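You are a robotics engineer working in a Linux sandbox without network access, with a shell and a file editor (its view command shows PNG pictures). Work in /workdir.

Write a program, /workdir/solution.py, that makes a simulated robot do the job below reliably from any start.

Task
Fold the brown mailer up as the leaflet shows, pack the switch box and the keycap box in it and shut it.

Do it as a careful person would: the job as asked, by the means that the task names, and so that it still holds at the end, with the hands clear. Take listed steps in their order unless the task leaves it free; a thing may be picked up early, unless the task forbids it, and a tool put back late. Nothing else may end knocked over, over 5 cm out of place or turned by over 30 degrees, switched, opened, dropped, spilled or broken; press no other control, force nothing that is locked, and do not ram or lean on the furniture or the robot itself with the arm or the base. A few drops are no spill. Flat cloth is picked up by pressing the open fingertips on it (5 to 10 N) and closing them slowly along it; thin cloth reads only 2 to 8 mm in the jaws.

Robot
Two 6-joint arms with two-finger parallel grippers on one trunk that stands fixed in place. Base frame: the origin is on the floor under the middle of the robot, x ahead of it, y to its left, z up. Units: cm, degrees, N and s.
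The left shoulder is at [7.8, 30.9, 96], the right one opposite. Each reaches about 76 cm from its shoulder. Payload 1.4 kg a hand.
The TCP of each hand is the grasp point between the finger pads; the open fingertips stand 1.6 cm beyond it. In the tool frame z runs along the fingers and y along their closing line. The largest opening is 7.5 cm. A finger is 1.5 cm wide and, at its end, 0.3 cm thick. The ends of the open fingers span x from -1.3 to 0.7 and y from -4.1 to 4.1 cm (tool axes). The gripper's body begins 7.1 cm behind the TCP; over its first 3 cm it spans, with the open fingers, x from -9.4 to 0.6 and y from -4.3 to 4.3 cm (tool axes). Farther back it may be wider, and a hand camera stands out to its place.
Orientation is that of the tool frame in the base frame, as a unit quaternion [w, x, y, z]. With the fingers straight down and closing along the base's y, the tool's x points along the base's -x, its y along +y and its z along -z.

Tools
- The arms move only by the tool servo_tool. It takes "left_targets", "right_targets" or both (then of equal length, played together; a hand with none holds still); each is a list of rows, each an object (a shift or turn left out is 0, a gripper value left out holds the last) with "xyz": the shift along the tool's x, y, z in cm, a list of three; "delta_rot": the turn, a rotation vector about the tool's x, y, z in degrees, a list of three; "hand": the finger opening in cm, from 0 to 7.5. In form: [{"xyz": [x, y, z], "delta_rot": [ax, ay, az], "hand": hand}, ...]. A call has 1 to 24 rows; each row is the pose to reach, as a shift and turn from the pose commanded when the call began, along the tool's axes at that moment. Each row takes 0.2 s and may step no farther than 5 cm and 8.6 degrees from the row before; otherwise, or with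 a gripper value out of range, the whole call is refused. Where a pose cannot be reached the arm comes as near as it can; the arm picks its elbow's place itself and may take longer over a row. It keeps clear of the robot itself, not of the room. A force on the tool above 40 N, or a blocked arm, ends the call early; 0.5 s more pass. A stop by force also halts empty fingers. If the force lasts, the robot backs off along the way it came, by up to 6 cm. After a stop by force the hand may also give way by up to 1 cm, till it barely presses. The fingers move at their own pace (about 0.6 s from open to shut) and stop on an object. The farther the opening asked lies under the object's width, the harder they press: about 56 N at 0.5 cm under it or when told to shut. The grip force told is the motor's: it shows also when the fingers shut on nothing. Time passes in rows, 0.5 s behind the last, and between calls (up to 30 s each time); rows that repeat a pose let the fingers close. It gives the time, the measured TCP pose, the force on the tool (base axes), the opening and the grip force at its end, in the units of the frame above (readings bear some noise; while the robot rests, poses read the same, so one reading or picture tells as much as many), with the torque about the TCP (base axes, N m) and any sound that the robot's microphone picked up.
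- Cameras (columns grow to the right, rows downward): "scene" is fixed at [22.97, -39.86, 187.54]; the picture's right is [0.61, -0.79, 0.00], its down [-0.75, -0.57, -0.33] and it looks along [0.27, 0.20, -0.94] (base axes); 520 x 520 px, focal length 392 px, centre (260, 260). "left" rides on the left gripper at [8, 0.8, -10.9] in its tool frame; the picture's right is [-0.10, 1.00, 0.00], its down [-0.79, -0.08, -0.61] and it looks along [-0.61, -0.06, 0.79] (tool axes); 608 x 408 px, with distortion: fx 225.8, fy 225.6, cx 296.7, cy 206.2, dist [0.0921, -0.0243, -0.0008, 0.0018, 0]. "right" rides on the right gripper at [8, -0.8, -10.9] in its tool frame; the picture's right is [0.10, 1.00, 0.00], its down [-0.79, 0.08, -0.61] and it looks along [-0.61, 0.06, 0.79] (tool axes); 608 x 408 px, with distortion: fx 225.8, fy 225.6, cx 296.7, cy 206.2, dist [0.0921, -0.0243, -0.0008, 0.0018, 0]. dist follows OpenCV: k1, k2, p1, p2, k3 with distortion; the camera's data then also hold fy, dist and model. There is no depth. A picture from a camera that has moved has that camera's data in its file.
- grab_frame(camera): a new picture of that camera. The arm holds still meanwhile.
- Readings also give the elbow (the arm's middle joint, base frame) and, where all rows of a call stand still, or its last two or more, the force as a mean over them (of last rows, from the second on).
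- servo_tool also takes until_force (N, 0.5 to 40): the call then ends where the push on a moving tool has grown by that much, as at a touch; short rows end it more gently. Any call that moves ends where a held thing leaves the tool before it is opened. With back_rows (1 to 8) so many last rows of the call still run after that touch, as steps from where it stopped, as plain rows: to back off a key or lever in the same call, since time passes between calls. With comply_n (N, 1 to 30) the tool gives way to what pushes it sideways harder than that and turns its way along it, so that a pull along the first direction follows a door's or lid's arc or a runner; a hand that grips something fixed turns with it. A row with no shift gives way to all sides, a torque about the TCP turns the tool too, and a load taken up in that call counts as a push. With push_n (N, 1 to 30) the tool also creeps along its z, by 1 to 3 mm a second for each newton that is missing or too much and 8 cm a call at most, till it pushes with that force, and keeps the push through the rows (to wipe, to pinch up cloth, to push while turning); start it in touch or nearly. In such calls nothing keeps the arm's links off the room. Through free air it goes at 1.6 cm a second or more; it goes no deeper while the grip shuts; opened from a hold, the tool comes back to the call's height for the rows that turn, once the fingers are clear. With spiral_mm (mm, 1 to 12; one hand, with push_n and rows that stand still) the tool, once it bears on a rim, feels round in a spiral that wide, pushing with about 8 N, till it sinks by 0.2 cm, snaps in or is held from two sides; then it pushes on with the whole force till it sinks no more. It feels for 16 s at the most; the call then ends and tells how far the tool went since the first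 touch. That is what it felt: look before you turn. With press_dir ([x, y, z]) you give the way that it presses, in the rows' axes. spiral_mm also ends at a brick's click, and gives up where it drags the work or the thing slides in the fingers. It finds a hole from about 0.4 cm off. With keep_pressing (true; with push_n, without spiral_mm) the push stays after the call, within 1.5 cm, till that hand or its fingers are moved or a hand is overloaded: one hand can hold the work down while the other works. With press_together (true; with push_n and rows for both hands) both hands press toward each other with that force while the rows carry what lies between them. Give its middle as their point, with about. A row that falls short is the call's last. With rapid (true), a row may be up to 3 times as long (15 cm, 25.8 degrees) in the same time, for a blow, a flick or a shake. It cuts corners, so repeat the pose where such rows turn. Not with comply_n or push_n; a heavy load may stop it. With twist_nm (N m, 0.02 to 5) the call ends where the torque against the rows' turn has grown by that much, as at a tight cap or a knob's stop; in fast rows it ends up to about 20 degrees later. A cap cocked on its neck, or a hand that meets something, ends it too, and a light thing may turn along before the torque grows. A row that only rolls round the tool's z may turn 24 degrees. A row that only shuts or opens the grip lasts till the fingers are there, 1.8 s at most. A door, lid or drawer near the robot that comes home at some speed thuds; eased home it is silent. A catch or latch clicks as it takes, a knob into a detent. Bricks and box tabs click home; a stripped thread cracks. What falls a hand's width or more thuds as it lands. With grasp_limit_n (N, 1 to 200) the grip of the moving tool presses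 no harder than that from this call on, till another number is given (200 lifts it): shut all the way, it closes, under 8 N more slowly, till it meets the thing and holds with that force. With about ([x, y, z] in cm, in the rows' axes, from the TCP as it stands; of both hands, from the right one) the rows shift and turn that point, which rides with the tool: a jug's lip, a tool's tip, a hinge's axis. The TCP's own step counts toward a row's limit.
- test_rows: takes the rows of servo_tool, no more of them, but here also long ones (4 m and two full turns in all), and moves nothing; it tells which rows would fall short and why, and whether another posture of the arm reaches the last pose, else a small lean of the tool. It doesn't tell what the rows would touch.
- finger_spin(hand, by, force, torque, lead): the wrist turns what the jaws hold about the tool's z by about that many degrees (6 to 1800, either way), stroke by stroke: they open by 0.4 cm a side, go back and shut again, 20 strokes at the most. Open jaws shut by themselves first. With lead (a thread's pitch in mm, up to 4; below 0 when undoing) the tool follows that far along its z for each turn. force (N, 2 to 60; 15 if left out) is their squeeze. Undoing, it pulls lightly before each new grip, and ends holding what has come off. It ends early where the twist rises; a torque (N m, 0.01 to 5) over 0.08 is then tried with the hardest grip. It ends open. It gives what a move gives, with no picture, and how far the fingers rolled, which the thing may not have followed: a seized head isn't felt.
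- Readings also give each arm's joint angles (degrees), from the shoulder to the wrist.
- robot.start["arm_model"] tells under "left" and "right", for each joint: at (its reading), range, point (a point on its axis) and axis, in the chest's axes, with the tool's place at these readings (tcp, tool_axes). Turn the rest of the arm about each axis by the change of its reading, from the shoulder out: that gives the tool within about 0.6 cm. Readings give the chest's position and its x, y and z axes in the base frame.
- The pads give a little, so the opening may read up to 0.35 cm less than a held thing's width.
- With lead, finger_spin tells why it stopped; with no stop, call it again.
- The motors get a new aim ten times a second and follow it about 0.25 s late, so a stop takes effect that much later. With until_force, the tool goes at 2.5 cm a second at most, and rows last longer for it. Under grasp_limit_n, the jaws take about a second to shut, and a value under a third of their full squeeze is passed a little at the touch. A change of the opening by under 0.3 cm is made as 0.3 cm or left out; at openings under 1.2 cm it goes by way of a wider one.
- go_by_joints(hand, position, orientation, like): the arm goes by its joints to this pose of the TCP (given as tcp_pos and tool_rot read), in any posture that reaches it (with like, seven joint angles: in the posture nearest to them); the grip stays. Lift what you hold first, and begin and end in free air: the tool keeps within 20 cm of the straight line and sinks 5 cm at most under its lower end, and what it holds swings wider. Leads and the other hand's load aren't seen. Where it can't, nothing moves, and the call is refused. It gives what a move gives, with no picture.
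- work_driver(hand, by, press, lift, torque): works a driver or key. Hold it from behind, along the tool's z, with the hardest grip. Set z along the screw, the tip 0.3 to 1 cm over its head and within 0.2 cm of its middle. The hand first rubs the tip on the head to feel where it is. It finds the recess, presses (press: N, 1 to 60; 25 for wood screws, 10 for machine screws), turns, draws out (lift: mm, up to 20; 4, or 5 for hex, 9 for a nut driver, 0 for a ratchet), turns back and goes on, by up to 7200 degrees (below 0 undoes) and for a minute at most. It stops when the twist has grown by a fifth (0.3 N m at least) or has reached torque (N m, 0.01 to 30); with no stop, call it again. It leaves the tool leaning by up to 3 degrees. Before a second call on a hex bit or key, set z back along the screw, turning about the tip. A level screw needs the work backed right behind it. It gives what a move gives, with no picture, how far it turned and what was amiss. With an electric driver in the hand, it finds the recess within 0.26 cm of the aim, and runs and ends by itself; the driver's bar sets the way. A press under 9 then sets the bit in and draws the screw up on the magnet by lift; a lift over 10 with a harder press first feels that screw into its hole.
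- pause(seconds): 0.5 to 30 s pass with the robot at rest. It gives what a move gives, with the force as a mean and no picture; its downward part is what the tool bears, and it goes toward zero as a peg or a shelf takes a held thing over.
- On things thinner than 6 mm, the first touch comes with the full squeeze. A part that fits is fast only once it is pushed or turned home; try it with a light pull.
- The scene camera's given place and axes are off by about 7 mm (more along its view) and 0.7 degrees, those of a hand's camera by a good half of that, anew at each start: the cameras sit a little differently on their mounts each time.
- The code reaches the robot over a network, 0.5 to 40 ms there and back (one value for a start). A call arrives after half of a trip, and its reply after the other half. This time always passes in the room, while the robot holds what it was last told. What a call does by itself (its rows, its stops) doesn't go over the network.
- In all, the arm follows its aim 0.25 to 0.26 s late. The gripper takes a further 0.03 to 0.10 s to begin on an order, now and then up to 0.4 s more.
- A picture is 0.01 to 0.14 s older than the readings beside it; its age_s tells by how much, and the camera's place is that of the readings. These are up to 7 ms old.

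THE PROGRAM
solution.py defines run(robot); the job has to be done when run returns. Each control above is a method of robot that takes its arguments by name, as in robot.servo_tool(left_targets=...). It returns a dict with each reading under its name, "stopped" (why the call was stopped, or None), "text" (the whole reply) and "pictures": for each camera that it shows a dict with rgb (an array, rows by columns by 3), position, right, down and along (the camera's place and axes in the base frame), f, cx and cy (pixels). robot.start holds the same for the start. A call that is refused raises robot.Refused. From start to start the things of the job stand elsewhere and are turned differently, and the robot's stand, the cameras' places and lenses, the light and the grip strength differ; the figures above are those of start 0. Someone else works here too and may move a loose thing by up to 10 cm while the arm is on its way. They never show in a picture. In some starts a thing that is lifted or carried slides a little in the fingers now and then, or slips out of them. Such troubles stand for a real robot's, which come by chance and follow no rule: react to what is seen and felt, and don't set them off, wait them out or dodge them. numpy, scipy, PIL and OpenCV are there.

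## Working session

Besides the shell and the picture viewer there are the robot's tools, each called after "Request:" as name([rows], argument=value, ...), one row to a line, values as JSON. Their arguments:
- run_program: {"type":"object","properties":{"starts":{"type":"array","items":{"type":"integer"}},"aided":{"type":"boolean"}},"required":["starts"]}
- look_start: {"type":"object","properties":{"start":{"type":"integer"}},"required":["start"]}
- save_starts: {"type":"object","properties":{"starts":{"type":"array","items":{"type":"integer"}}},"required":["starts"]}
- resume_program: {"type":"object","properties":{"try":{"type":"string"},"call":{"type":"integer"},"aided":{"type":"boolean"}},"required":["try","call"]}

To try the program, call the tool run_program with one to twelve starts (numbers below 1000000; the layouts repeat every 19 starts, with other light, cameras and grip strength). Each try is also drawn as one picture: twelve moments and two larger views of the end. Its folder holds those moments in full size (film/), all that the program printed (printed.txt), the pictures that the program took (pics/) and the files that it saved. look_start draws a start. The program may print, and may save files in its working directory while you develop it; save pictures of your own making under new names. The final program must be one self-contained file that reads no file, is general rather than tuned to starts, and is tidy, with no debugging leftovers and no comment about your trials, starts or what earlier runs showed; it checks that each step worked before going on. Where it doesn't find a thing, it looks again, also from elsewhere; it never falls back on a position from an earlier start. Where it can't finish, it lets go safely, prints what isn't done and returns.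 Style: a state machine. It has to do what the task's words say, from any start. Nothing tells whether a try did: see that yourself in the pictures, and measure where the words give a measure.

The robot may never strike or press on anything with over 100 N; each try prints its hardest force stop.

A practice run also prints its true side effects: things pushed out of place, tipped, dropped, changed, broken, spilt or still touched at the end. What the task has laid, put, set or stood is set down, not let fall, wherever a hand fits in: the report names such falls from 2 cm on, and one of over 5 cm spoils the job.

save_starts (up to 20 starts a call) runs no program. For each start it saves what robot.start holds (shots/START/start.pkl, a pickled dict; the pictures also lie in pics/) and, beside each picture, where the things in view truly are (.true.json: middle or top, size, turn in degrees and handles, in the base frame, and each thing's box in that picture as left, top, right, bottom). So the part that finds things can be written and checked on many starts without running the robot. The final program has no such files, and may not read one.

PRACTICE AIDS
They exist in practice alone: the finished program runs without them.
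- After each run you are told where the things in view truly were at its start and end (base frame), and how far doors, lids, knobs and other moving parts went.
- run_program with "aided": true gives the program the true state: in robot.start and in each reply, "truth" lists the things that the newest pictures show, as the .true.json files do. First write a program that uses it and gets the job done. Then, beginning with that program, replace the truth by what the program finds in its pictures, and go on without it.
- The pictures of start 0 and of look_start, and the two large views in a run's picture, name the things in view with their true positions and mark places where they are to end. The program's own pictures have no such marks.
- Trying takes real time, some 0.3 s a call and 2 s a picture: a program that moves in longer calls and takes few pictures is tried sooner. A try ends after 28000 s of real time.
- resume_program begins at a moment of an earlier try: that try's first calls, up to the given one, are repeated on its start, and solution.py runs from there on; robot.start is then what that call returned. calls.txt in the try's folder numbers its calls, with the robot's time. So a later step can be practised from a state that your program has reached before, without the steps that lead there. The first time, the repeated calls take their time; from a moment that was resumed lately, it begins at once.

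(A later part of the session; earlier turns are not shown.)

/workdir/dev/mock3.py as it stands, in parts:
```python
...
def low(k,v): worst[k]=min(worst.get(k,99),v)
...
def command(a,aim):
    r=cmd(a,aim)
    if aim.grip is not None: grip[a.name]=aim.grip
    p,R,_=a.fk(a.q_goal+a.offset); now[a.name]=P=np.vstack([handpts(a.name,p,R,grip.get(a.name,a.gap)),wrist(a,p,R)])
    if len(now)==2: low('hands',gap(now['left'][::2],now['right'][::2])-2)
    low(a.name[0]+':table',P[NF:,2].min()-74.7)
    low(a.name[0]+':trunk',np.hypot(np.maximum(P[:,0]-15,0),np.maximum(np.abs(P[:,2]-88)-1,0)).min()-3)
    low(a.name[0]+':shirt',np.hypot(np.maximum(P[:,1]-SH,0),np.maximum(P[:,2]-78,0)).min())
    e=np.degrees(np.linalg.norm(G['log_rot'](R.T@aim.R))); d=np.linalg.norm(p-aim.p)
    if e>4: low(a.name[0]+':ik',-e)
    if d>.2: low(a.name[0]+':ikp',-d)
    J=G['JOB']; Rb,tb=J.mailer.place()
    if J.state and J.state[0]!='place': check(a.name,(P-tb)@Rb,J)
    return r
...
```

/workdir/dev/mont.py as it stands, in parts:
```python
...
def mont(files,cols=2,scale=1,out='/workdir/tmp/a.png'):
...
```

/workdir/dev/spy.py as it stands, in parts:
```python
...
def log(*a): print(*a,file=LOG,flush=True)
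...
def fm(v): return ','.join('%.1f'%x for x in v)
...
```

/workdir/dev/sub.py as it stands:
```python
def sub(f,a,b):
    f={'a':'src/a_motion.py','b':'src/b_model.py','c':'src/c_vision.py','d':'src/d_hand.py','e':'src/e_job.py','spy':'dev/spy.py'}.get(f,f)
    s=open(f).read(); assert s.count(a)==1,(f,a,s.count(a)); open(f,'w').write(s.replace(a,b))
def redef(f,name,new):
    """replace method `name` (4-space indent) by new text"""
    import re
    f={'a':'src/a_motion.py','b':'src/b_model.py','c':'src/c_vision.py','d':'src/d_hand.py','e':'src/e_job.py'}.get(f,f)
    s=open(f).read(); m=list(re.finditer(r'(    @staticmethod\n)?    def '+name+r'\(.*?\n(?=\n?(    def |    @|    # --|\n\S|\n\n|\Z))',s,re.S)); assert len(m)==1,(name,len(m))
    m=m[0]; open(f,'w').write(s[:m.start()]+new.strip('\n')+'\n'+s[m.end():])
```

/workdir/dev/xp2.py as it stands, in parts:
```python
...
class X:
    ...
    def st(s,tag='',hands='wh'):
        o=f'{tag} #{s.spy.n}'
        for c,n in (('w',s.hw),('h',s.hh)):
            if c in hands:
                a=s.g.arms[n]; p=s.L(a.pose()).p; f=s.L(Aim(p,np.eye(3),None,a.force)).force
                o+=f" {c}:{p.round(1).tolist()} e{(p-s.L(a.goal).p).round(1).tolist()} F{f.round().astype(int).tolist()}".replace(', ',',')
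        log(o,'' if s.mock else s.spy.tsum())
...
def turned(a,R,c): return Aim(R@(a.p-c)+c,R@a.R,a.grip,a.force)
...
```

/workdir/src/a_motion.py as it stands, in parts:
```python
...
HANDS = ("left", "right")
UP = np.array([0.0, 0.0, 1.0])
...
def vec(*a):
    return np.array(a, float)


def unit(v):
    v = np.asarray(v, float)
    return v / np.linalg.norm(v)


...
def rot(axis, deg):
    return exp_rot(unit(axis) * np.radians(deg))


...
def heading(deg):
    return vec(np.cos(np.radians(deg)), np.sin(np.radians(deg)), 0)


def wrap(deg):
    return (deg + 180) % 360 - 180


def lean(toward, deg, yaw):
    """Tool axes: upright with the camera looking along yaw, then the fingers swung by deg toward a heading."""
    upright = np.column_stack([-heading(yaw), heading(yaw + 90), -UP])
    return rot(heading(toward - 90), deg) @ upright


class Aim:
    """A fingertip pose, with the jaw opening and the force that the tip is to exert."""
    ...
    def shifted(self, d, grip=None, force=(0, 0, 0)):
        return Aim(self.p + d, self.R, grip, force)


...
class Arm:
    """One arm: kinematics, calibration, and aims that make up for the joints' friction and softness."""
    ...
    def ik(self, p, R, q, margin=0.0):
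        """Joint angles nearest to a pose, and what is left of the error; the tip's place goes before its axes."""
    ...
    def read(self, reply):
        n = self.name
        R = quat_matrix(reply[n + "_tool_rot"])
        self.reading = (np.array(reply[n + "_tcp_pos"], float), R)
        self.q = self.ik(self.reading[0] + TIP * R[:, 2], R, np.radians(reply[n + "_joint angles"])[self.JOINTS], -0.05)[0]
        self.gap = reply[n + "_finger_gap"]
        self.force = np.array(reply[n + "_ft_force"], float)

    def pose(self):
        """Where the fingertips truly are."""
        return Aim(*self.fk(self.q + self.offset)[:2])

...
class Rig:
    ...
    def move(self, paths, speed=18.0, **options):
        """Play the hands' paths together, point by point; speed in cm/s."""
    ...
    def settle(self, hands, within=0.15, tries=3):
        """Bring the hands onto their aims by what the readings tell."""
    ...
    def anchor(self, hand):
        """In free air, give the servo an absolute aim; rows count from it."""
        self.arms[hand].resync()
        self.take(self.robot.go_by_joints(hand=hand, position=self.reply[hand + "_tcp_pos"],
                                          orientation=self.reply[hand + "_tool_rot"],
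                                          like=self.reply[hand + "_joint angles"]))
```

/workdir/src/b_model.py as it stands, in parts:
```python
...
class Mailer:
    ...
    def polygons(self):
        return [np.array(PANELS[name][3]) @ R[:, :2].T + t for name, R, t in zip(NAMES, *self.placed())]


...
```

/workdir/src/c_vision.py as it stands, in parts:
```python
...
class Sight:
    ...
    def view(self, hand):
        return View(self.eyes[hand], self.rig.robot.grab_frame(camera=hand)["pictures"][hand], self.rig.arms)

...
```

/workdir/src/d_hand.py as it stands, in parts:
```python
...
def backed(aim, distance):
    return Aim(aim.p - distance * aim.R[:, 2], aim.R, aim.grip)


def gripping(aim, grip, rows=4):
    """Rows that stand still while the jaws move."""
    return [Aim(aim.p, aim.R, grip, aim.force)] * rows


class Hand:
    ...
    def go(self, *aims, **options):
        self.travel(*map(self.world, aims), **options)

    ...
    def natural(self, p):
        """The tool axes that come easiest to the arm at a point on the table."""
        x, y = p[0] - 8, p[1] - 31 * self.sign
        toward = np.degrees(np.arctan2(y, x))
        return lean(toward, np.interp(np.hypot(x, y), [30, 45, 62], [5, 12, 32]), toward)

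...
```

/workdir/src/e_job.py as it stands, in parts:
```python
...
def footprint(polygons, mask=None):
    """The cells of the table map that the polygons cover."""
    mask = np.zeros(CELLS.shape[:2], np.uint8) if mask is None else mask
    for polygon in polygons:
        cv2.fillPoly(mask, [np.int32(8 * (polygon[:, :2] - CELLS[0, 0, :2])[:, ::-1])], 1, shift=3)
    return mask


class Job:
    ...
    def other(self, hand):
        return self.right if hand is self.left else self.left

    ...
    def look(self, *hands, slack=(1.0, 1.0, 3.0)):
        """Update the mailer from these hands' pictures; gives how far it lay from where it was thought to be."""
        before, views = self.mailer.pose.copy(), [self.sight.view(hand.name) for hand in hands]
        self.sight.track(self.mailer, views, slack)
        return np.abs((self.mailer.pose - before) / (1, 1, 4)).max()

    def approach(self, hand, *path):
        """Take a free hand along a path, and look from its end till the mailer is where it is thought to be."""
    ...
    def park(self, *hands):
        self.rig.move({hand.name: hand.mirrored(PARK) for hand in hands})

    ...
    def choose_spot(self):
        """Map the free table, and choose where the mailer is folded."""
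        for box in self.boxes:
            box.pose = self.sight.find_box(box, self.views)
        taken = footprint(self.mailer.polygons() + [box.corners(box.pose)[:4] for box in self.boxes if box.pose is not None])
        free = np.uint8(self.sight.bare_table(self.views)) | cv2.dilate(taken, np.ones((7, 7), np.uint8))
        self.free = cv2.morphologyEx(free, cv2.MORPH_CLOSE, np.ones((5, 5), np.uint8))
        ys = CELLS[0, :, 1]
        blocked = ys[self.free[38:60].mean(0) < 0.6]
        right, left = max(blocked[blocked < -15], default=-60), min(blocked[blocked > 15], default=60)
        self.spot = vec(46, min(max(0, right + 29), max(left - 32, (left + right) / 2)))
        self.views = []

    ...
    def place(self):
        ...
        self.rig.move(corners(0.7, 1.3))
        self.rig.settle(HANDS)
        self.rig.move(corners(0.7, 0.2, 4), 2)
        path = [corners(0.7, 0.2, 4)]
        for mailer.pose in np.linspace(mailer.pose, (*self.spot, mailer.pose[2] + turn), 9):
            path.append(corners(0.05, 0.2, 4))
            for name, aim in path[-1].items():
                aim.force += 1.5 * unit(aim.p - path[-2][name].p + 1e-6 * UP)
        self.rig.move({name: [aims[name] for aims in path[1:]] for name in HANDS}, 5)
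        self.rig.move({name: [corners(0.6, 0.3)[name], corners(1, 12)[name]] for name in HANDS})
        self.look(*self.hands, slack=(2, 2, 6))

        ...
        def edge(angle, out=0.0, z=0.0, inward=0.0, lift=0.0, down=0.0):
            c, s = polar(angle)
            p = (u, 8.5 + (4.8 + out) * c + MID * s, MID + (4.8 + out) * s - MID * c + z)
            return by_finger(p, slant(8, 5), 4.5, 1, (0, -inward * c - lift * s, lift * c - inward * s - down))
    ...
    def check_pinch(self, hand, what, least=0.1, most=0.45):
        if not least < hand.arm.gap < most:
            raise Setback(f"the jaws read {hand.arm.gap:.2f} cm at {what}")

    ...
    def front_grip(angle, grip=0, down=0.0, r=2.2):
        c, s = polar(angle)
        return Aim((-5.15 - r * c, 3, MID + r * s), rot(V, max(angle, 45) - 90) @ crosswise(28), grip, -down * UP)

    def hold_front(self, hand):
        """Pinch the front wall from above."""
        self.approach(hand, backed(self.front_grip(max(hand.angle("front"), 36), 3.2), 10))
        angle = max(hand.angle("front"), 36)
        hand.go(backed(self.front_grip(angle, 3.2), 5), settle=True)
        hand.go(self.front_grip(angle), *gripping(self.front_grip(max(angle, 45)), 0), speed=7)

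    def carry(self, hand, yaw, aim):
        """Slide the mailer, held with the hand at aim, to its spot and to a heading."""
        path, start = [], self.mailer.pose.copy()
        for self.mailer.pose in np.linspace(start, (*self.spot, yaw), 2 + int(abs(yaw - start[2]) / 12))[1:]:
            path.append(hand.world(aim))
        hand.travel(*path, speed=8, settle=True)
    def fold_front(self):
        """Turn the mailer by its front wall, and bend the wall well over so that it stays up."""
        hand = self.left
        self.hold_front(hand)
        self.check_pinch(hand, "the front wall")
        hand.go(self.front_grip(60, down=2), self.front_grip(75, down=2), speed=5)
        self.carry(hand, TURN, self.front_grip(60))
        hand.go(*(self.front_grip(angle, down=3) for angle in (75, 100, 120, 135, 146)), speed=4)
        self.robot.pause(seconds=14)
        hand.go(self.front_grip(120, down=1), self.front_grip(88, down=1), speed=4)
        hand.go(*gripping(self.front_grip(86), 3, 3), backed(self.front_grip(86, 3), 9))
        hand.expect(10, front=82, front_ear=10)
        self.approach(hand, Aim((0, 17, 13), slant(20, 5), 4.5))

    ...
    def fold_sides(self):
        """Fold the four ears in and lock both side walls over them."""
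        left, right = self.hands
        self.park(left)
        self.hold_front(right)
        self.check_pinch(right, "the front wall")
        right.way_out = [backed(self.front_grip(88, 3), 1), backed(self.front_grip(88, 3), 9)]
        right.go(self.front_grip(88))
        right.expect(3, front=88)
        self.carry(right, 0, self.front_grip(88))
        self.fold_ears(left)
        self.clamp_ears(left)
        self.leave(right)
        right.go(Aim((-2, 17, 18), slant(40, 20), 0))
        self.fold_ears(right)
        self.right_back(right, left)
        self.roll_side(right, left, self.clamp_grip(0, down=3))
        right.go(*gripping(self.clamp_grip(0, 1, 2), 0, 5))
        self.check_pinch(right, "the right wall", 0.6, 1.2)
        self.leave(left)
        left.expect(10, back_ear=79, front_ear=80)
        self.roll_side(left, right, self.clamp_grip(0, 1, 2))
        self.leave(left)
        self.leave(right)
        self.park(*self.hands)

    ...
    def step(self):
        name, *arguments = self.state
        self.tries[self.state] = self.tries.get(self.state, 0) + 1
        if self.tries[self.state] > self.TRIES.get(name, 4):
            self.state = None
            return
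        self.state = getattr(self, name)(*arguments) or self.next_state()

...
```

```bash
cd /workdir && sed -n '49,70p' runs/060_start15/trace.txt; echo; sed -n '60,92p' runs/060_start14/trace.txt; echo; sed -n '33,50p' runs/060_start9/trace.txt; ls runs/060_start14/pics | tail -8; cat dev/mont.py; cat dev/lib.py
```

```text
49 place:1038   l(6.6,15.0,12.2) e(-0.1,0.2,0.2) g0.00 r(-6.5,14.9,12.4) e(0.1,0.2,0.4) g0.00 M45.6,4.4,86
50 place:1040 go_b  M45.6,4.4,86
51 place:1040 go_b  M45.6,4.4,86
52 look:845 grab  M45.6,4.4,86
53 look:845 grab  M45.6,4.4,86
54 place:1043   l(6.5,14.8,1.3) e(-0.0,0.1,-0.0) g0.00 r(-6.6,14.6,1.1) e(-0.1,-0.1,-0.2) g0.00 M45.6,4.4,86
55 place:1044   r(-6.5,14.7,1.4) e(-0.0,0.1,0.1) g0.00 M45.6,4.4,86
56 place:1045   l(6.7,15.0,0.3) e(0.1,0.3,0.1) g0.00 r(-6.7,14.4,0.4) e(-0.2,-0.3,0.2) g0.00 M45.6,4.4,86
57 place:1051   l(4.4,15.2,0.3) e(-1.4,1.2,0.1) g0.00 r(-4.8,14.0,0.3) e(1.1,0.2,0.1) g0.00 M50.3,4.3,65
58 place:1052   l(6.5,14.9,12.0) e(-0.3,-0.1,-0.0) g0.00 r(-6.9,14.7,12.1) e(-0.0,-0.0,0.1) g0.00 M51.2,4.7,64
59 look:845 grab  M51.2,4.7,64
60 look:845 grab  M51.2,4.7,64
61 place:1038   l(6.4,14.6,12.0) e(0.1,-0.1,-0.0) g0.00 r(-6.3,15.0,12.8) e(0.3,0.3,0.8) g0.00 M51.2,4.7,64
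62 place:1040 go_b  M51.2,4.7,64
63 place:1040 go_b  M51.2,4.7,64
64 look:845 grab  M51.2,4.7,64
65 look:845 grab  M51.2,4.7,64
66 place:1043   l(6.2,14.7,1.3) e(-0.1,0.1,-0.0) g0.00 r(-5.9,15.2,2.5) e(0.6,0.6,1.2) g0.00 M51.2,4.7,64
67 place:1044   r(-6.8,14.3,0.6) e(-0.3,-0.3,-0.7) g0.00 M51.2,4.7,64

60 approach:852   r(-3.0,3.0,12.4) e(-0.0,-0.0,0.1) g0.00 M44.9,0.6,-10
61 approach:853 go_b  M44.9,0.6,-10
62 look:845 grab  M44.9,0.6,-10
63 hold_floor:1060   r(-3.0,3.1,1.8) e(-0.0,0.1,-0.0) g0.00 M44.9,0.6,-10
64 hold_floor:1062   r(-3.2,3.2,0.4) e(-0.2,0.2,0.0) g0.00 M44.9,0.6,-10
65 approach:852   l(-7.3,12.1,9.2) e(-0.0,0.0,-0.1) g4.51 M44.9,0.6,-10
66 approach:853 go_b  M44.9,0.6,-10
67 look:845 grab  M44.9,0.6,-10
68 peel:1073   l(-7.3,11.8,1.4) e(-0.0,-0.0,-0.1) g4.51 M44.9,0.6,-10
69 peel:1074   l(-7.5,11.8,0.4) e(-0.2,-0.0,0.1) g4.49 M44.9,0.6,-10
70 peel:1075   l(-7.4,10.7,0.5) e(-0.1,-0.4,0.2) g4.51 M44.9,0.6,-10
71 peel:1076   l(-7.3,8.9,4.3) e(-0.0,0.1,-0.3) g4.51 M44.9,0.6,-10 fe+=51
72 peel:1077   l(-7.1,9.6,8.4) e(0.2,-0.2,0.1) g4.51 M44.9,0.6,-10 fe+=21
73 approach:852   l(-7.4,14.0,7.9) e(-0.0,-0.0,-0.1) g3.31 M44.9,0.6,-10
74 approach:853 go_b  M44.9,0.6,-10
75 look:845 grab  M44.9,0.6,-10
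76 take_ear:1088   l(-7.4,13.6,2.4) e(0.0,0.1,0.3) g3.31 M44.9,0.6,-10
77 take_ear:1088   l(-7.3,13.6,2.1) e(0.1,0.1,-0.1) g3.31 M44.9,0.6,-10
78 take_ear:1089   l(-7.7,10.2,1.8) e(-0.3,0.2,-0.1) g3.31 M44.9,0.6,-10 fe+=25
79 lift_front:1105   l(-7.7,10.3,1.8) e(-0.3,0.1,0.2) g0.19 M44.9,0.6,-10 fe+=42
80 lift_front:1107   l(-4.4,10.3,3.3) e(0.2,0.1,0.5) g0.19 M44.9,0.6,-10 F=67
81 lift_front:1108   l(-8.0,13.5,7.2) e(-0.1,0.0,-0.1) g3.00 M44.9,0.6,-10 F=31 fe+=23
82 leave:867   r(-3.0,3.0,12.4) e(-0.0,-0.0,0.1) g0.00 M44.9,0.6,-10
83 park:860   r(-4.3,36.9,22.0) e(0.0,-0.0,-0.0) g7.49 M44.9,0.6,-10
84 look:845 grab  M44.9,0.6,-10
85 approach:852   l(-13.3,7.8,7.5) e(-0.1,0.1,-0.2) g3.31 M44.9,0.6,-10
86 approach:853 go_b  M44.9,0.6,-10
87 look:845 grab  M44.9,0.6,-10
88 hold_front:1123   l(-9.9,5.2,4.7) e(0.1,-0.1,0.1) g3.31 M44.9,0.6,-10
89 hold_front:1123   l(-10.4,5.5,4.1) e(-0.3,0.2,-0.4) g3.31 M44.9,0.6,-10
90 hold_front:1123   l(-10.0,5.3,4.6) e(0.1,-0.1,0.1) g3.31 M44.9,0.6,-10
91 hold_front:1124   l(-6.5,3.0,2.0) e(0.2,-0.0,0.2) g0.00 M44.9,0.6,-10

33 pick:948   r(27.7,13.8,7.0) e(0.3,-0.1,0.3) g7.50 M46.7,17.8,-75
34 pick:949 go_b  M46.7,17.8,-75
35 pick:950 grab  M46.7,17.8,-75
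36 pick:958   r(27.6,14.0,3.1) e(0.0,0.0,-0.1) g6.00 M46.7,17.8,-75
37 pick:960   r(27.6,14.0,0.8) e(0.0,-0.0,0.1) g6.00 M46.7,17.8,-75
38 pick:961   r(27.8,14.2,0.6) e(0.1,0.1,-0.1) g3.89 M46.7,17.8,-75
39 pick:962   r(27.8,14.3,1.3) e(0.1,0.3,-0.3) g3.89 M46.7,17.8,-75
40 clear_table:1013   r(58.8,16.4,6.3) e(-1.3,0.5,0.1) g3.89 M46.7,17.8,-75
41 set_down:971   r(59.5,15.4,3.9) e(-0.5,-0.5,2.6) g3.89 M46.7,17.8,-75
42 set_down:971   r(59.5,15.4,3.8) e(-0.5,-0.5,2.4) g3.89 M46.7,17.8,-75
43 set_down:971   r(59.6,15.4,3.8) e(-0.5,-0.5,2.4) g3.89 M46.7,17.8,-75
44 set_down:971   r(59.6,15.5,3.8) e(-0.4,-0.4,2.4) g3.89 M46.7,17.8,-75
45 set_down:973   r(59.6,15.5,3.8) e(-0.4,-0.4,3.2) g3.89 M46.7,17.8,-75
46 set_down:973   r(59.6,15.4,3.8) e(-0.4,-0.5,3.2) g3.89 M46.7,17.8,-75
47 set_down:973   r(59.6,15.4,3.8) e(-0.4,-0.5,3.2) g3.89 M46.7,17.8,-75
48 set_down:973   r(59.6,15.4,3.8) e(-0.4,-0.5,3.2) g3.89 M46.7,17.8,-75
49 set_down:974   r(59.5,15.4,3.8) e(-0.6,-0.5,3.2) g5.00 M46.7,17.8,-75
105_left.json
105_left.png
110_left.json
110_left.png
111_right.json
111_right.png
112_scene.json
112_scene.png
import sys,cv2,numpy as np
def mont(files,cols=2,scale=1,out='/workdir/tmp/a.png'):
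    ims=[cv2.imread(f) if isinstance(f,str) else f for f in files]
    ims=[cv2.resize(i,None,fx=scale,fy=scale,interpolation=cv2.INTER_CUBIC if scale>1 else cv2.INTER_AREA) for i in ims]
    for i,f in zip(ims,files):
        if isinstance(f,str): cv2.putText(i,f.split('/')[-1][:-4],(4,14),0,.5,(0,255,255),1)
    h=max(i.shape[0] for i in ims); w=max(i.shape[1] for i in ims); R=-(-len(ims)//cols)
    W=np.zeros((h*R,w*cols,3),'u1')
    for k,i in enumerate(ims): W[h*(k//cols):h*(k//cols)+i.shape[0],w*(k%cols):w*(k%cols)+i.shape[1]]=i
    cv2.imwrite(out,W)
if __name__=='__main__': mont(sys.argv[3:],int(sys.argv[1]),float(sys.argv[2]))
import pickle,json,glob,sys,time,os,numpy as np,cv2
np.set_printoptions(suppress=True,linewidth=200,precision=2)
for _f in ('a_motion','b_model','c_vision'): exec(compile(open(f'/workdir/src/{_f}.py').read(),_f+'.py','exec'))
sys.path.insert(0,'/workdir/dev')
from mont import mont
class Stub:
    def __init__(s,start): s.start=start
def draw(view,mailer=None,rgb=None,reach=3):
    im=np.uint8(np.clip(np.exp(np.dstack([view.light-view.yellow,view.light,view.light+view.red]))*150,0,255))
    im[~view.known]=im[~view.known]//2+np.uint8([50,0,0])
    if mailer is not None:
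        e=Edges(mailer,view,reach)
        for p,o,s,c in zip(view.project(e.points),e.outline,e.strength,e.clear):
            cv2.circle(im,(int(p[0]*8),int(p[1]*8)),8,((0,255,0) if o else (255,255,0)) if s>.35 else ((0,0,255) if c else (128,128,128)),-1,shift=3)
    return im
```

```bash
cd /workdir && cat > dev/st.py <<'E'
# load a job state offline
import pickle,io
exec(open('/workdir/dev/lib.py').read())
for _f in ('d_hand','e_job'): exec(compile(open(f'/workdir/src/{_f}.py').read(),_f+'.py','exec'))
def loads(b):
    u=pickle.Unpickler(io.BytesIO(b)); u.persistent_load=lambda k: None if k=='robot' else globals()[k]; return u.load()
def load(f): return loads(open(f,'rb').read())
E
python3 - <<'E'
exec(open('/workdir/dev/st.py').read())
ims=[]
for r in (9,14,15):
    J,n,T=load(f'runs/060_start{r}/st030.st'); print(J.spot)
    im=np.dstack([J.free*120]*3).astype('u1'); im[...,2]+=footprint(J.mailer.polygons())*100
    ims.append(cv2.resize(im[::-1,::-1],None,fx=3,fy=3,interpolation=0))
for r in (9,14,15): ims.append(cv2.resize(cv2.imread(sorted(glob.glob(f'runs/060_start{r}/pics/*scene.png'))[-1]),(363,363)))
mont(ims,3)
a=cv2.imread('tmp/a.png')
mont([a,cv2.imread('runs/060_start14/pics/110_left.png')],1)
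E
```

```text
[46.  6.]
[46.  0.]
[46.  0.]
```

View /workdir/tmp/a.png

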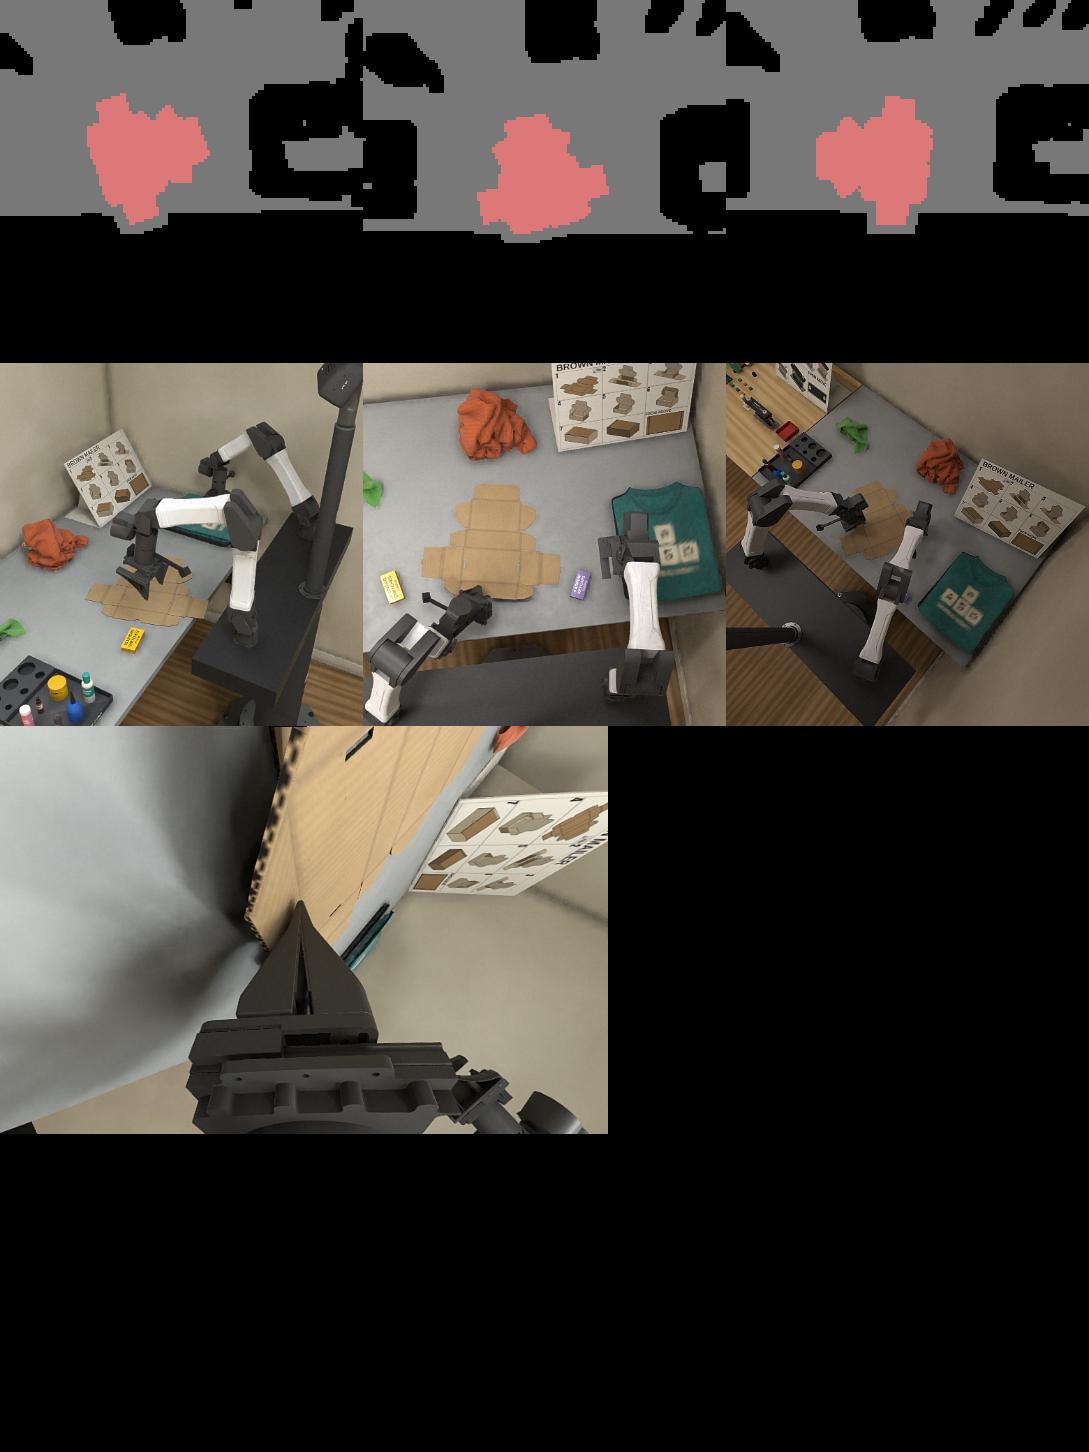

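```bash
cd /workdir && python3 - <<'E'
exec(open('dev/sub.py').read())
sub('e','''        self.spot = vec(46,''','''        self.free[:, (ys <= right) | (ys >= left)] = 0
        self.spot = vec(46,''')
redef('e','hold_front','''
    def hold_front(self, hand):
        """Pinch the front wall, coming down along it from its edge."""
        self.approach(hand, backed(self.front_grip(hand.angle("front"), 4.5, r=7.5), 6))
        angle = hand.angle("front")
        grip = self.front_grip(max(angle, 45))
        hand.go(self.front_grip(angle, 4.5, r=7.3), settle=True)
        hand.way_out = [backed(grip.shifted(0, 2.6), 1), backed(grip.shifted(0, 2.6), 9)]
        hand.go(self.front_grip(angle + 2, 4.5, r=5), self.front_grip(max(angle, 40), 2.6, r=3.6), grip.shifted(0, 1.8),
                *gripping(grip, 0), speed=6)
        self.check_pinch(hand, "the front wall")
''')
sub('e','''        self.hold_front(hand)
        self.check_pinch(hand, "the front wall")
''','''        self.hold_front(hand)
''')
sub('e','''        self.hold_front(right)
        self.check_pinch(right, "the front wall")
''','''        self.hold_front(right)
''')
E
cp src/e_job.py tmp/e_keep.py
python3 - <<'E'
exec(open('/workdir/dev/sub.py').read())
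sub('e','''        self.rig.move({name: [aims[name] for aims in path[1:]] for name in HANDS}, 5)
''','''        for aims in path[1:]:
            self.rig.move(aims, 5)
            T=self.robot.pose(); R_,t_=rot(UP,T[2]),vec(*T[:2],74)
            log([fm(R_.T@(h.arm.pose().p-t_)) for h in self.hands],[fm(R_.T@(h.arm.goal.p-t_)) for h in self.hands],fm(T))
            if aims is path[3]: [self.sight.view(n) for n in HANDS]
        1/0
''')
E
dev/mk 1 fold_back runs/060_start15/st048.st; cp tmp/e_keep.py src/e_job.py
```

```text
(no output)
```

Request:
resume_program(try="060_start15", call=48, aided=true)

```text
start 15: the program ran to its end; ended at 87 s after 24 calls; force stops 0; side effects: mailer left back ear is still touched; mailer left side is still touched; picture: runs/061_start15/film.png
truly, at the start (base frame, cm): brown mailer middle [45.6, 4.4, 74.1], turned -4.0 degrees; switch box middle [41.8, 37.8, 74.8], turned -115.0 degrees; brown mailer inside top [45.6, 4.8, 74.3], turned -4.0 degrees; keycap box middle [40.2, -19.6, 74.8], turned 4.0 degrees; brown mailer left back ear middle [35.4, 13.0, 74.1], turned to 0.0 degrees (shut 90.0, open 0.0); brown mailer left lid wing middle [36.9, 21.0, 74.1], turned to 0.0 degrees (shut 90.0, open 0.0); brown mailer left inner wall middle [27.5, 5.6, 74.1], turned to -0.0 degrees (shut 90.0, open 0.0); brown mailer left wall top middle [30.6, 5.4, 74.1], turned to -0.0 degrees (shut 90.0, open 0.0); brown mailer left outer wall middle [33.9, 5.2, 74.1], turned to -0.0 degrees (shut 90.0, open 0.0); brown mailer back wall middle [46.1, 12.5, 74.1], turned to -0.0 degrees (shut 90.0, open 0.0); brown mailer lid middle [46.6, 20.4, 74.1], turned to -0.0 degrees (shut 90.0, open 0.0); brown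 mailer left front ear middle [34.4, -2.7, 74.1], turned to -0.0 degrees (shut 90.0, open 0.0); brown mailer tuck flap middle [47.1, 27.9, 74.1], turned to -0.0 degrees (shut 90.0, open 0.0); folded teal t-shirt middle [51.4, -42.6, 76.9], turned -89.0 degrees; folded black t-shirt middle [53.1, -42.1, 74.9], turned -91.0 degrees; brown mailer front wall middle [45.1, -3.6, 74.1], turned to 0.0 degrees (shut 90.0, open 0.0)
truly, at the end (base frame, cm): brown mailer middle [51.8, 4.0, 74.2], turned -26.0 degrees; brown mailer inside top [52.0, 4.3, 74.3], turned -26.0 degrees; keycap box middle [34.0, -19.5, 74.8], turned -86.0 degrees; brown mailer left back ear middle [45.7, 15.8, 74.2], turned to 0.1 degrees (shut 90.0, open 0.0); brown mailer left wall top middle [38.4, 10.5, 74.2], turned to 0.0 degrees (shut 90.0, open 0.0); brown mailer left outer wall middle [41.3, 9.1, 74.2], turned to -0.0 degrees (shut 90.0, open 0.0); brown mailer left inner wall middle [35.5, 11.9, 74.2], turned to 0.0 degrees (shut 90.0, open 0.0); brown mailer front wall middle [48.3, -3.2, 74.2], turned to -0.0 degrees (shut 90.0, open 0.0); brown mailer left lid wing middle [50.0, 22.6, 74.2], turned to 0.0 degrees (shut 90.0, open 0.0); brown mailer left front ear middle [38.7, 1.6, 74.2], turned to 0.0 degrees (shut 90.0, open 0.0); brown mailer back wall middle [55.4, 11.2, 74.2], turned to 0.0 degrees (shut 90.0, open 0.0); brown mailer right outer wall middle [62.4, -1.2, 74.2], turned to 0.0 degrees (shut 90.0, open 0.0); brown mailer lid middle [58.8, 18.3, 74.2], turned to 0.0 degrees (shut 90.0, open 0.0); brown mailer right inner wall middle [68.2, -4.0, 74.2], turned to 0.0 degrees (shut 90.0, open 0.0); brown mailer tuck flap middle [62.1, 25.1, 74.2], turned to 0.0 degrees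 (shut 90.0, open 0.0); brown mailer right back ear middle [65.0, 6.4, 74.2], turned to 0.0 degrees (shut 90.0, open 0.0)
truly, parts that move: brown mailer left back ear turns from 90 (shut) to 0 (open) degrees: 0 at the start, 0 to 0.1 on the way, 0.1 at the end; brown mailer left lid wing turns from 90 (shut) to 0 (open) degrees: 0 at the start, 0 to 0 on the way, 0 at the end; brown mailer left inner wall turns from 90 (shut) to 0 (open) degrees: -0 at the start, -0 to -0 on the way, 0 at the end; brown mailer left wall top turns from 90 (shut) to 0 (open) degrees: -0 at the start, -0 to -0 on the way, 0 at the end; brown mailer left outer wall turns from 90 (shut) to 0 (open) degrees: -0 at the start, -0 to -0 on the way, -0 at the end; brown mailer back wall turns from 90 (shut) to 0 (open) degrees: -0 at the start, -0 to -0 on the way, 0 at the end; brown mailer lid turns from 90 (shut) to 0 (open) degrees: -0 at the start, -0 to -0 on the way, 0 at the end; brown mailer left front ear turns from 90 (shut) to 0 (open) degrees: -0 at the start, -0 to -0 on the way, 0 at the end
```

```bash
cd /workdir && R=$(ls -d runs/* | tail -1); cat $R/log.txt; ls $R/pics | grep png | tail
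```

```text
== place call 48 t68 M45.6,4.4,86
  look 53 lr q0.88 d0.1,-0.0,0.0
['6.3,14.6,0.2', '-7.1,-14.2,0.5'] ['5.5,13.7,0.2', '-6.3,-14.3,0.2'] 45.6,4.4,86.0
['6.6,14.4,0.2', '-7.9,-14.2,0.4'] ['6.5,12.9,0.2', '-8.3,-13.6,0.2'] 45.6,4.4,86.0
['6.9,13.7,0.2', '-9.1,-14.1,0.5'] ['7.3,11.7,0.2', '-9.9,-13.3,0.2'] 45.2,4.3,85.0
['6.4,13.4,0.2', '-9.8,-14.1,0.4'] ['6.6,11.6,0.2', '-10.6,-13.4,0.2'] 45.4,4.5,79.0
['5.8,13.5,0.2', '-10.3,-14.0,0.4'] ['6.2,11.5,0.2', '-11.0,-13.3,0.2'] 45.7,4.4,73.0
['5.6,13.3,0.2', '-11.8,-13.1,0.4'] ['6.3,11.1,0.2', '-12.7,-12.4,0.2'] 46.3,4.6,71.0
['5.8,13.1,0.2', '-13.4,-11.9,0.3'] ['6.8,10.4,0.2', '-14.3,-11.2,0.2'] 46.8,4.6,70.0
['5.5,13.2,0.2', '-14.8,-9.8,0.3'] ['6.1,11.9,0.2', '-15.6,-9.2,0.2'] 49.1,4.3,65.0
['5.5,13.2,0.3', '-17.1,-6.5,0.3'] ['5.7,13.1,0.2', '-17.9,-5.9,0.2'] 51.8,4.0,64.0
FAIL 69 ZeroDivisionError division by zero ['place:1057'] M51.8,4.0,64
064_left.png
065_right.png
076_left.png
077_right.png
085_left.png
086_right.png
087_scene.png
```

```bash
cd /workdir && python3 - <<'E'
exec(open('/workdir/dev/st.py').read())
A=Arm('left',pickle.load(open('shots/0/start.pkl','rb'))); print(np.degrees(A.limits).T)
for z in (74,86):
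  for d in (25,35,45,50,55,60,65,70):
    o=[]
    for ln in (0,10,20,30,40,50):
        q,e=A.ik(vec(8+d,31,z),lean(0,ln,0),A.q); o.append('%3.0f/%3.0f'%tuple(np.degrees(q[2:4]))+('!' if e>.1 else ' '))
    print(z,d,*o)
E
```

```text
[[-148.  -88.    2.  -88.    2. -118.]
 [ 173.  118.  175.   88.  178.  118.]]
74 25 124/ 26  135/ 12  146/ -4  157/-21  167/-44  175/-77 
74 35  94/ 40  108/ 24  121/  7  133/-11  143/-30  152/-53 
74 45  47/ 63   72/ 41   90/ 22  105/  3  117/-17  127/-37 
74 50  30/ 67!  42/ 56   70/ 32   88/ 11  102/ -9  113/-29 
74 55  27/ 63!  29/ 57!  37/ 48   67/ 22   85/  0   98/-20 
74 60  25/ 58!  26/ 53!  28/ 46!  29/ 41   62/ 12   79/-10 
74 65  25/ 52!  25/ 47!  25/ 42!  29/ 33!  14/ 35!  54/  3 
74 70  25/ 46!  25/ 41!  25/ 35!  25/ 29!  31/ 17!   2/ 27!
86 25 114/ 52  124/ 42  134/ 31  145/ 19  155/  8  165/ -5 
86 35  84/ 62   98/ 47  111/ 33  123/ 18  135/  2  146/-15 
86 45  24/ 88   59/ 62   80/ 43   96/ 25  110/  7  123/-11 
86 50  28/ 77!  14/ 82!  57/ 53   79/ 32   96/ 13  109/ -7 
86 55  25/ 75!  25/ 70!  14/ 71!  55/ 42   78/ 20   94/ -1 
86 60  25/ 68!  25/ 63!  25/ 59!  18/ 57!  53/ 31   75/  7 
86 65  25/ 61!  25/ 56!  25/ 52!  25/ 46!  25/ 41!  48/ 20 
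86 70  25/ 54!  25/ 49!  25/ 44!  25/ 39!  25/ 33!  25/ 27!
```

```bash
cd /workdir && python3 - <<'E'
exec(open('dev/sub.py').read())
sub('d','np.interp(np.hypot(x, y), [30, 45, 62], [5, 12, 32])','np.interp(np.hypot(x, y), [30, 44, 66], [5, 10, 54])')
redef('e','place','''
    def nudge(self, hands, corner, outward, goal):
        """Slide the blank to goal with fingertips that stand in inner corners of its outline, one opposite the other."""
        mailer = self.mailer

        def aims(gap, height, down=0.0):
            result, (turned, t) = {}, mailer.place()
            for hand, side in zip(hands, (1, -1)):
                p = turned @ vec(*corner, 0) * side + t
                R = hand.natural(p)
                size = np.abs(turned.T @ R[:, :2]) @ (0.6, 0.35)
                result[hand.name] = Aim(p + turned @ (side * vec(*outward, 0) * (size + gap)) + (height + size[2]) * UP, R, 0, -down * UP)
            return result
        for _ in range(3):
            self.rig.move(aims(0.8, 10))
            for hand in hands:
                self.rig.anchor(hand.name)
            if self.look(*hands) < 1.5:
                break
        self.rig.move(aims(0.8, 1.2))
        self.rig.settle([hand.name for hand in hands])
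        path = [aims(0.8, 0.1, 2.5)]
        self.rig.move(path[0], 2)
        for mailer.pose in np.linspace(mailer.pose, goal, 9):
            path.append(aims(0.05, 0.1, 2.5))
            for name, aim in path[-1].items():
                aim.force += 2 * unit(aim.p - path[-2][name].p + 1e-6 * UP)
        self.rig.move({name: [step[name] for step in path[1:]] for name in path[0]}, 5)
        self.rig.move({name: [aims(0.6, 0.3)[name], aims(1, 10)[name]] for name in path[0]})
        self.look(*hands, slack=(2, 2, 6))

    def place(self):
        """Bring the blank toward its spot: swing it round by its lid's end, or slide it between both hands."""
        pose = self.mailer.pose
        pose[2] = wrap(pose[2])
        if abs(pose[2]) < 42:
            sign = 1 if pose[2] < -5 else -1
            return self.nudge(self.hands, (5.2 * sign, 13.3), (sign, 1), (*self.spot, -5))
        hand = self.left if pose[2] > 0 else self.right
        yaw = hand.sign * max(abs(pose[2]) - 55, 32)
        self.park(self.other(hand))
        self.nudge([hand], (20.5, 7.4 * hand.sign), (1, hand.sign), (*(pose + 2 * heading(yaw) - 4 * heading(pose[2]))[:2], yaw))
''')
sub('dev/mock3.py',"    if d>.2:","    qd=np.degrees(a.q_goal)\n    if qd[2]<42: low(a.name[0]+':elbow',qd[2]-42)\n    if abs(qd[3])>81: low(a.name[0]+':wrist',81-abs(qd[3]))\n    if d>.2:")
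E
dev/mk 1; python3 dev/mock3.py 9 | cut -c1-900;  for s in 15 6 5 10; do python3 dev/mock3.py $s | grep -E 'place|clear|calib' | cut -c1-300; done
```

```text
== survey call 0 t0 
== calibrate call 0 t0  |calibrate:891 r:wrist=-2.0 r:ik=-15.6 r:elbow=-19.6 r:ikp=-0.3
== clear_table call 15 t0 
== place call 40 t0  |nudge:1047 r:table=0.3
== place call 51 t0 
== lift_front call 62 t0  |lift_front:1113 l:table=0.8
== fold_front call 91 t0  |approach:852 l:trunk=-0.3 |fold_front:1151 l:table=0.7
== fold_back call 109 t0  |approach:852 r:elbow=-20.0 |fold_back:1168 l:table=0.5 |leave:867 r:elbow=-20.0 |fold_back:1172 l:table=0.5 l:trunk=0.6
== fold_sides call 143 t0  |carry:1143 rB:T=0.2 |approach:852 l:elbow=-1.0 |push_ear:1195 hands=-0.2 |clamp_ears:1219 hands=0.0 |clamp_ears:1222 lB:fe+=0.8 |leave:867 hands=0.4 |right_back:1234 lB:fe+=0.8 |right_back:1237 lB:fe+=0.8 |roll_side:1255 lB:L=0.7 lB:w+=0.7 |roll_side:1258 lB:L=0.8 lB:fe+=0.8 lB:w+=0.8 |fold_sides:1297 rB:L=0.9 rB:w-=0.8 |leave:867 lB:fe+=0.8 |roll_side:1255 rB:L=0.6 rB:T=0.8 rB:w-=0.6 |roll_side:1258 rB:L=0.7 rB:w-=0.7 |leave:867 rB:L=0.9 rB:w-=0.8
== pack 0 call 263 t0  |turn:1314 lB:T=0.6 |carry:1143 lB:L=0.2 lB:T=0.2 lB:w+=0.2 |pack:1334 lB:T=0.1 l:elbow=-4.8 |set_down:972 lB:L=0.0 lB:w-=0.1 |set_down:976 l:elbow=-10.6
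== pack 1 call 307 t0  |approach:852 r:wrist=-2.0 r:ik=-8.2 |turn:1314 rB:T=0.3 |carry:1143 rB:L=0.1 rB:w-=0.1 |pack:1334 rB:T=0.1 r:elbow=-4.7 |set_down:972 rB:L=0.1 rB:w+=0.2 |set_down:976 r:elbow=-20.0 r:wrist=-1.6
== fold_wing 0 call 352 t0  |carry:1143 rB:T=0.6 |bend_wing:1359 hands=0.6 lB:T=0.3
== fold_wing 1 call 399 t0  |bend_wing:1359 hands=0.6 |bend_flap:1389 r:wrist=-1.5
== shut call 442 t0  |shut:1430 rB:T=0.6 |shut:1432 rB:L=0.1 rB:T=0.0 rB:w-=0.3 r:elbow=-0.5
END 473 

== calibrate call 0 t0  |calibrate:891 l:wrist=-2.0 l:ik=-5.2 |calibrate:891 r:wrist=-2.0 r:ik=-14.6 r:elbow=-16.5 r:ikp=-0.3
== clear_table call 15 t0  |clear_table:1014 r:elbow=-20.0 |set_down:976 r:elbow=-20.0
== place call 40 t0 
== place call 51 t0 
== calibrate call 0 t0  |calibrate:891 l:wrist=-2.0 |calibrate:891 r:wrist=-2.0 r:ik=-13.5 r:elbow=-13.0 r:ikp=-0.3
== clear_table call 15 t0 
== place call 65 t0 
== place call 75 t0 
== calibrate call 0 t0  |calibrate:891 l:wrist=-2.0 l:ik=-17.5 l:elbow=-20.0 l:ikp=-1.6 |calibrate:891 r:wrist=-1.2
== clear_table call 15 t0 
== place call 40 t0 
== calibrate call 0 t0  |calibrate:891 l:wrist=-2.0 l:ik=-12.6 l:elbow=-16.2 l:ikp=-0.3 |calibrate:891 r:wrist=-2.0 r:ik=-13.7 r:elbow=-18.2 r:ikp=-0.3
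== clear_table call 15 t0 
== place call 65 t0 
```

```bash
cd /workdir && cat dev/hand.py; sed -n 60,80p dev/mock3.py
```

```text
import numpy as np
from scipy.spatial import cKDTree
def _grid(f,na,nb):
    a,b=np.meshgrid(np.linspace(0,1,na),np.linspace(0,1,nb)); return np.stack(f(a.ravel(),b.ravel()),-1)
H=[0,2.5,4,5.2,6.3,7,8]; XL=[-.5,-2.7,-4,-5,-7,-9.4,-9.4]; TH=[.3,.7,1.1,1.7,2.3,2.5,2.5]
def _finger():
    P=[]
    for h in np.arange(0,8.01,.4):
        xl,t=np.interp(h,H,XL),np.interp(h,H,TH)
        for x in np.linspace(xl,.6,int((.6-xl)/.5)+2):
            for y in np.linspace(0,t,int(t/.8)+2): P.append((x,y,-h))
    return np.array(P)
def _box(lo,hi,s=.7):
    G=np.stack(np.meshgrid(*[np.linspace(a,b,int((b-a)/s)+2) for a,b in zip(lo,hi)]),-1).reshape(-1,3)
    return G[((G==lo)|(G==hi)).any(1)]
def cyl(a,b,r):
    d=(b-a)/np.linalg.norm(b-a); e=np.cross(d,(.3,.5,.81)); e/=np.linalg.norm(e); f=np.cross(d,e)
    t,w=np.meshgrid(np.linspace(0,1,int(np.linalg.norm(b-a)/.9)+2),np.linspace(0,6.283,20)); t,w=t.ravel()[:,None],w.ravel()[:,None]
    return a+t*(b-a)+r*(np.cos(w)*e+np.sin(w)*f)
FING=_finger()
BODY=np.vstack([_box((-9.6,-4.6,-10.5),(.6,4.6,-8)),_box((-9.6,-1.5,-12.5),(-7.3,1.5,-10.5)),cyl(np.array([-4.45,0,-10.5]),np.array([-4.45,0,-24]),2.9)])
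def cam(s): return np.vstack([_box((-1.6,-.5+.4*s,-13.5),(7,.5+.4*s,-12.5)),_box((6.4,-1.2+.8*s,-14.2),(9.4,1.2+.8*s,-11.2))])
def handpts(name,p,R,g):
    L=np.vstack([FING+(0,g/2,0),FING*(1,-1,1)-(0,g/2,0),BODY,cam(1 if name=='left' else -1)])
    return L@R.T+p
def gap(A,B): return cKDTree(A).query(B,distance_upper_bound=12)[0].min()
Job.survey=survey; Job.choose_spot=spot; Job.look=lambda *a,**k:0; Job.check_pinch=Job.check_box=lambda *a:None
Sight.fit=lambda *a,**k:1; Sight.find_box=lambda S,b,v:b.pose
class FV:
    def __init__(s,e): s.eye=e; s.q=e.arm.q; s.t=e.pose(s.q)[1]
Sight.view=lambda S,h: FV(S.eyes[h])
cal=Job.calibrate
def calibrate(J):
    J.views=[J.sight.view('left')]*2; return cal(J)
Job.calibrate=calibrate
G['Rig'].heard=property(lambda s:'click',lambda s,v:None)
m=Mock(I); m.start['truth']=[]
G['run'](m)
print(open('log.txt').read().replace('\n ',' |'))
```

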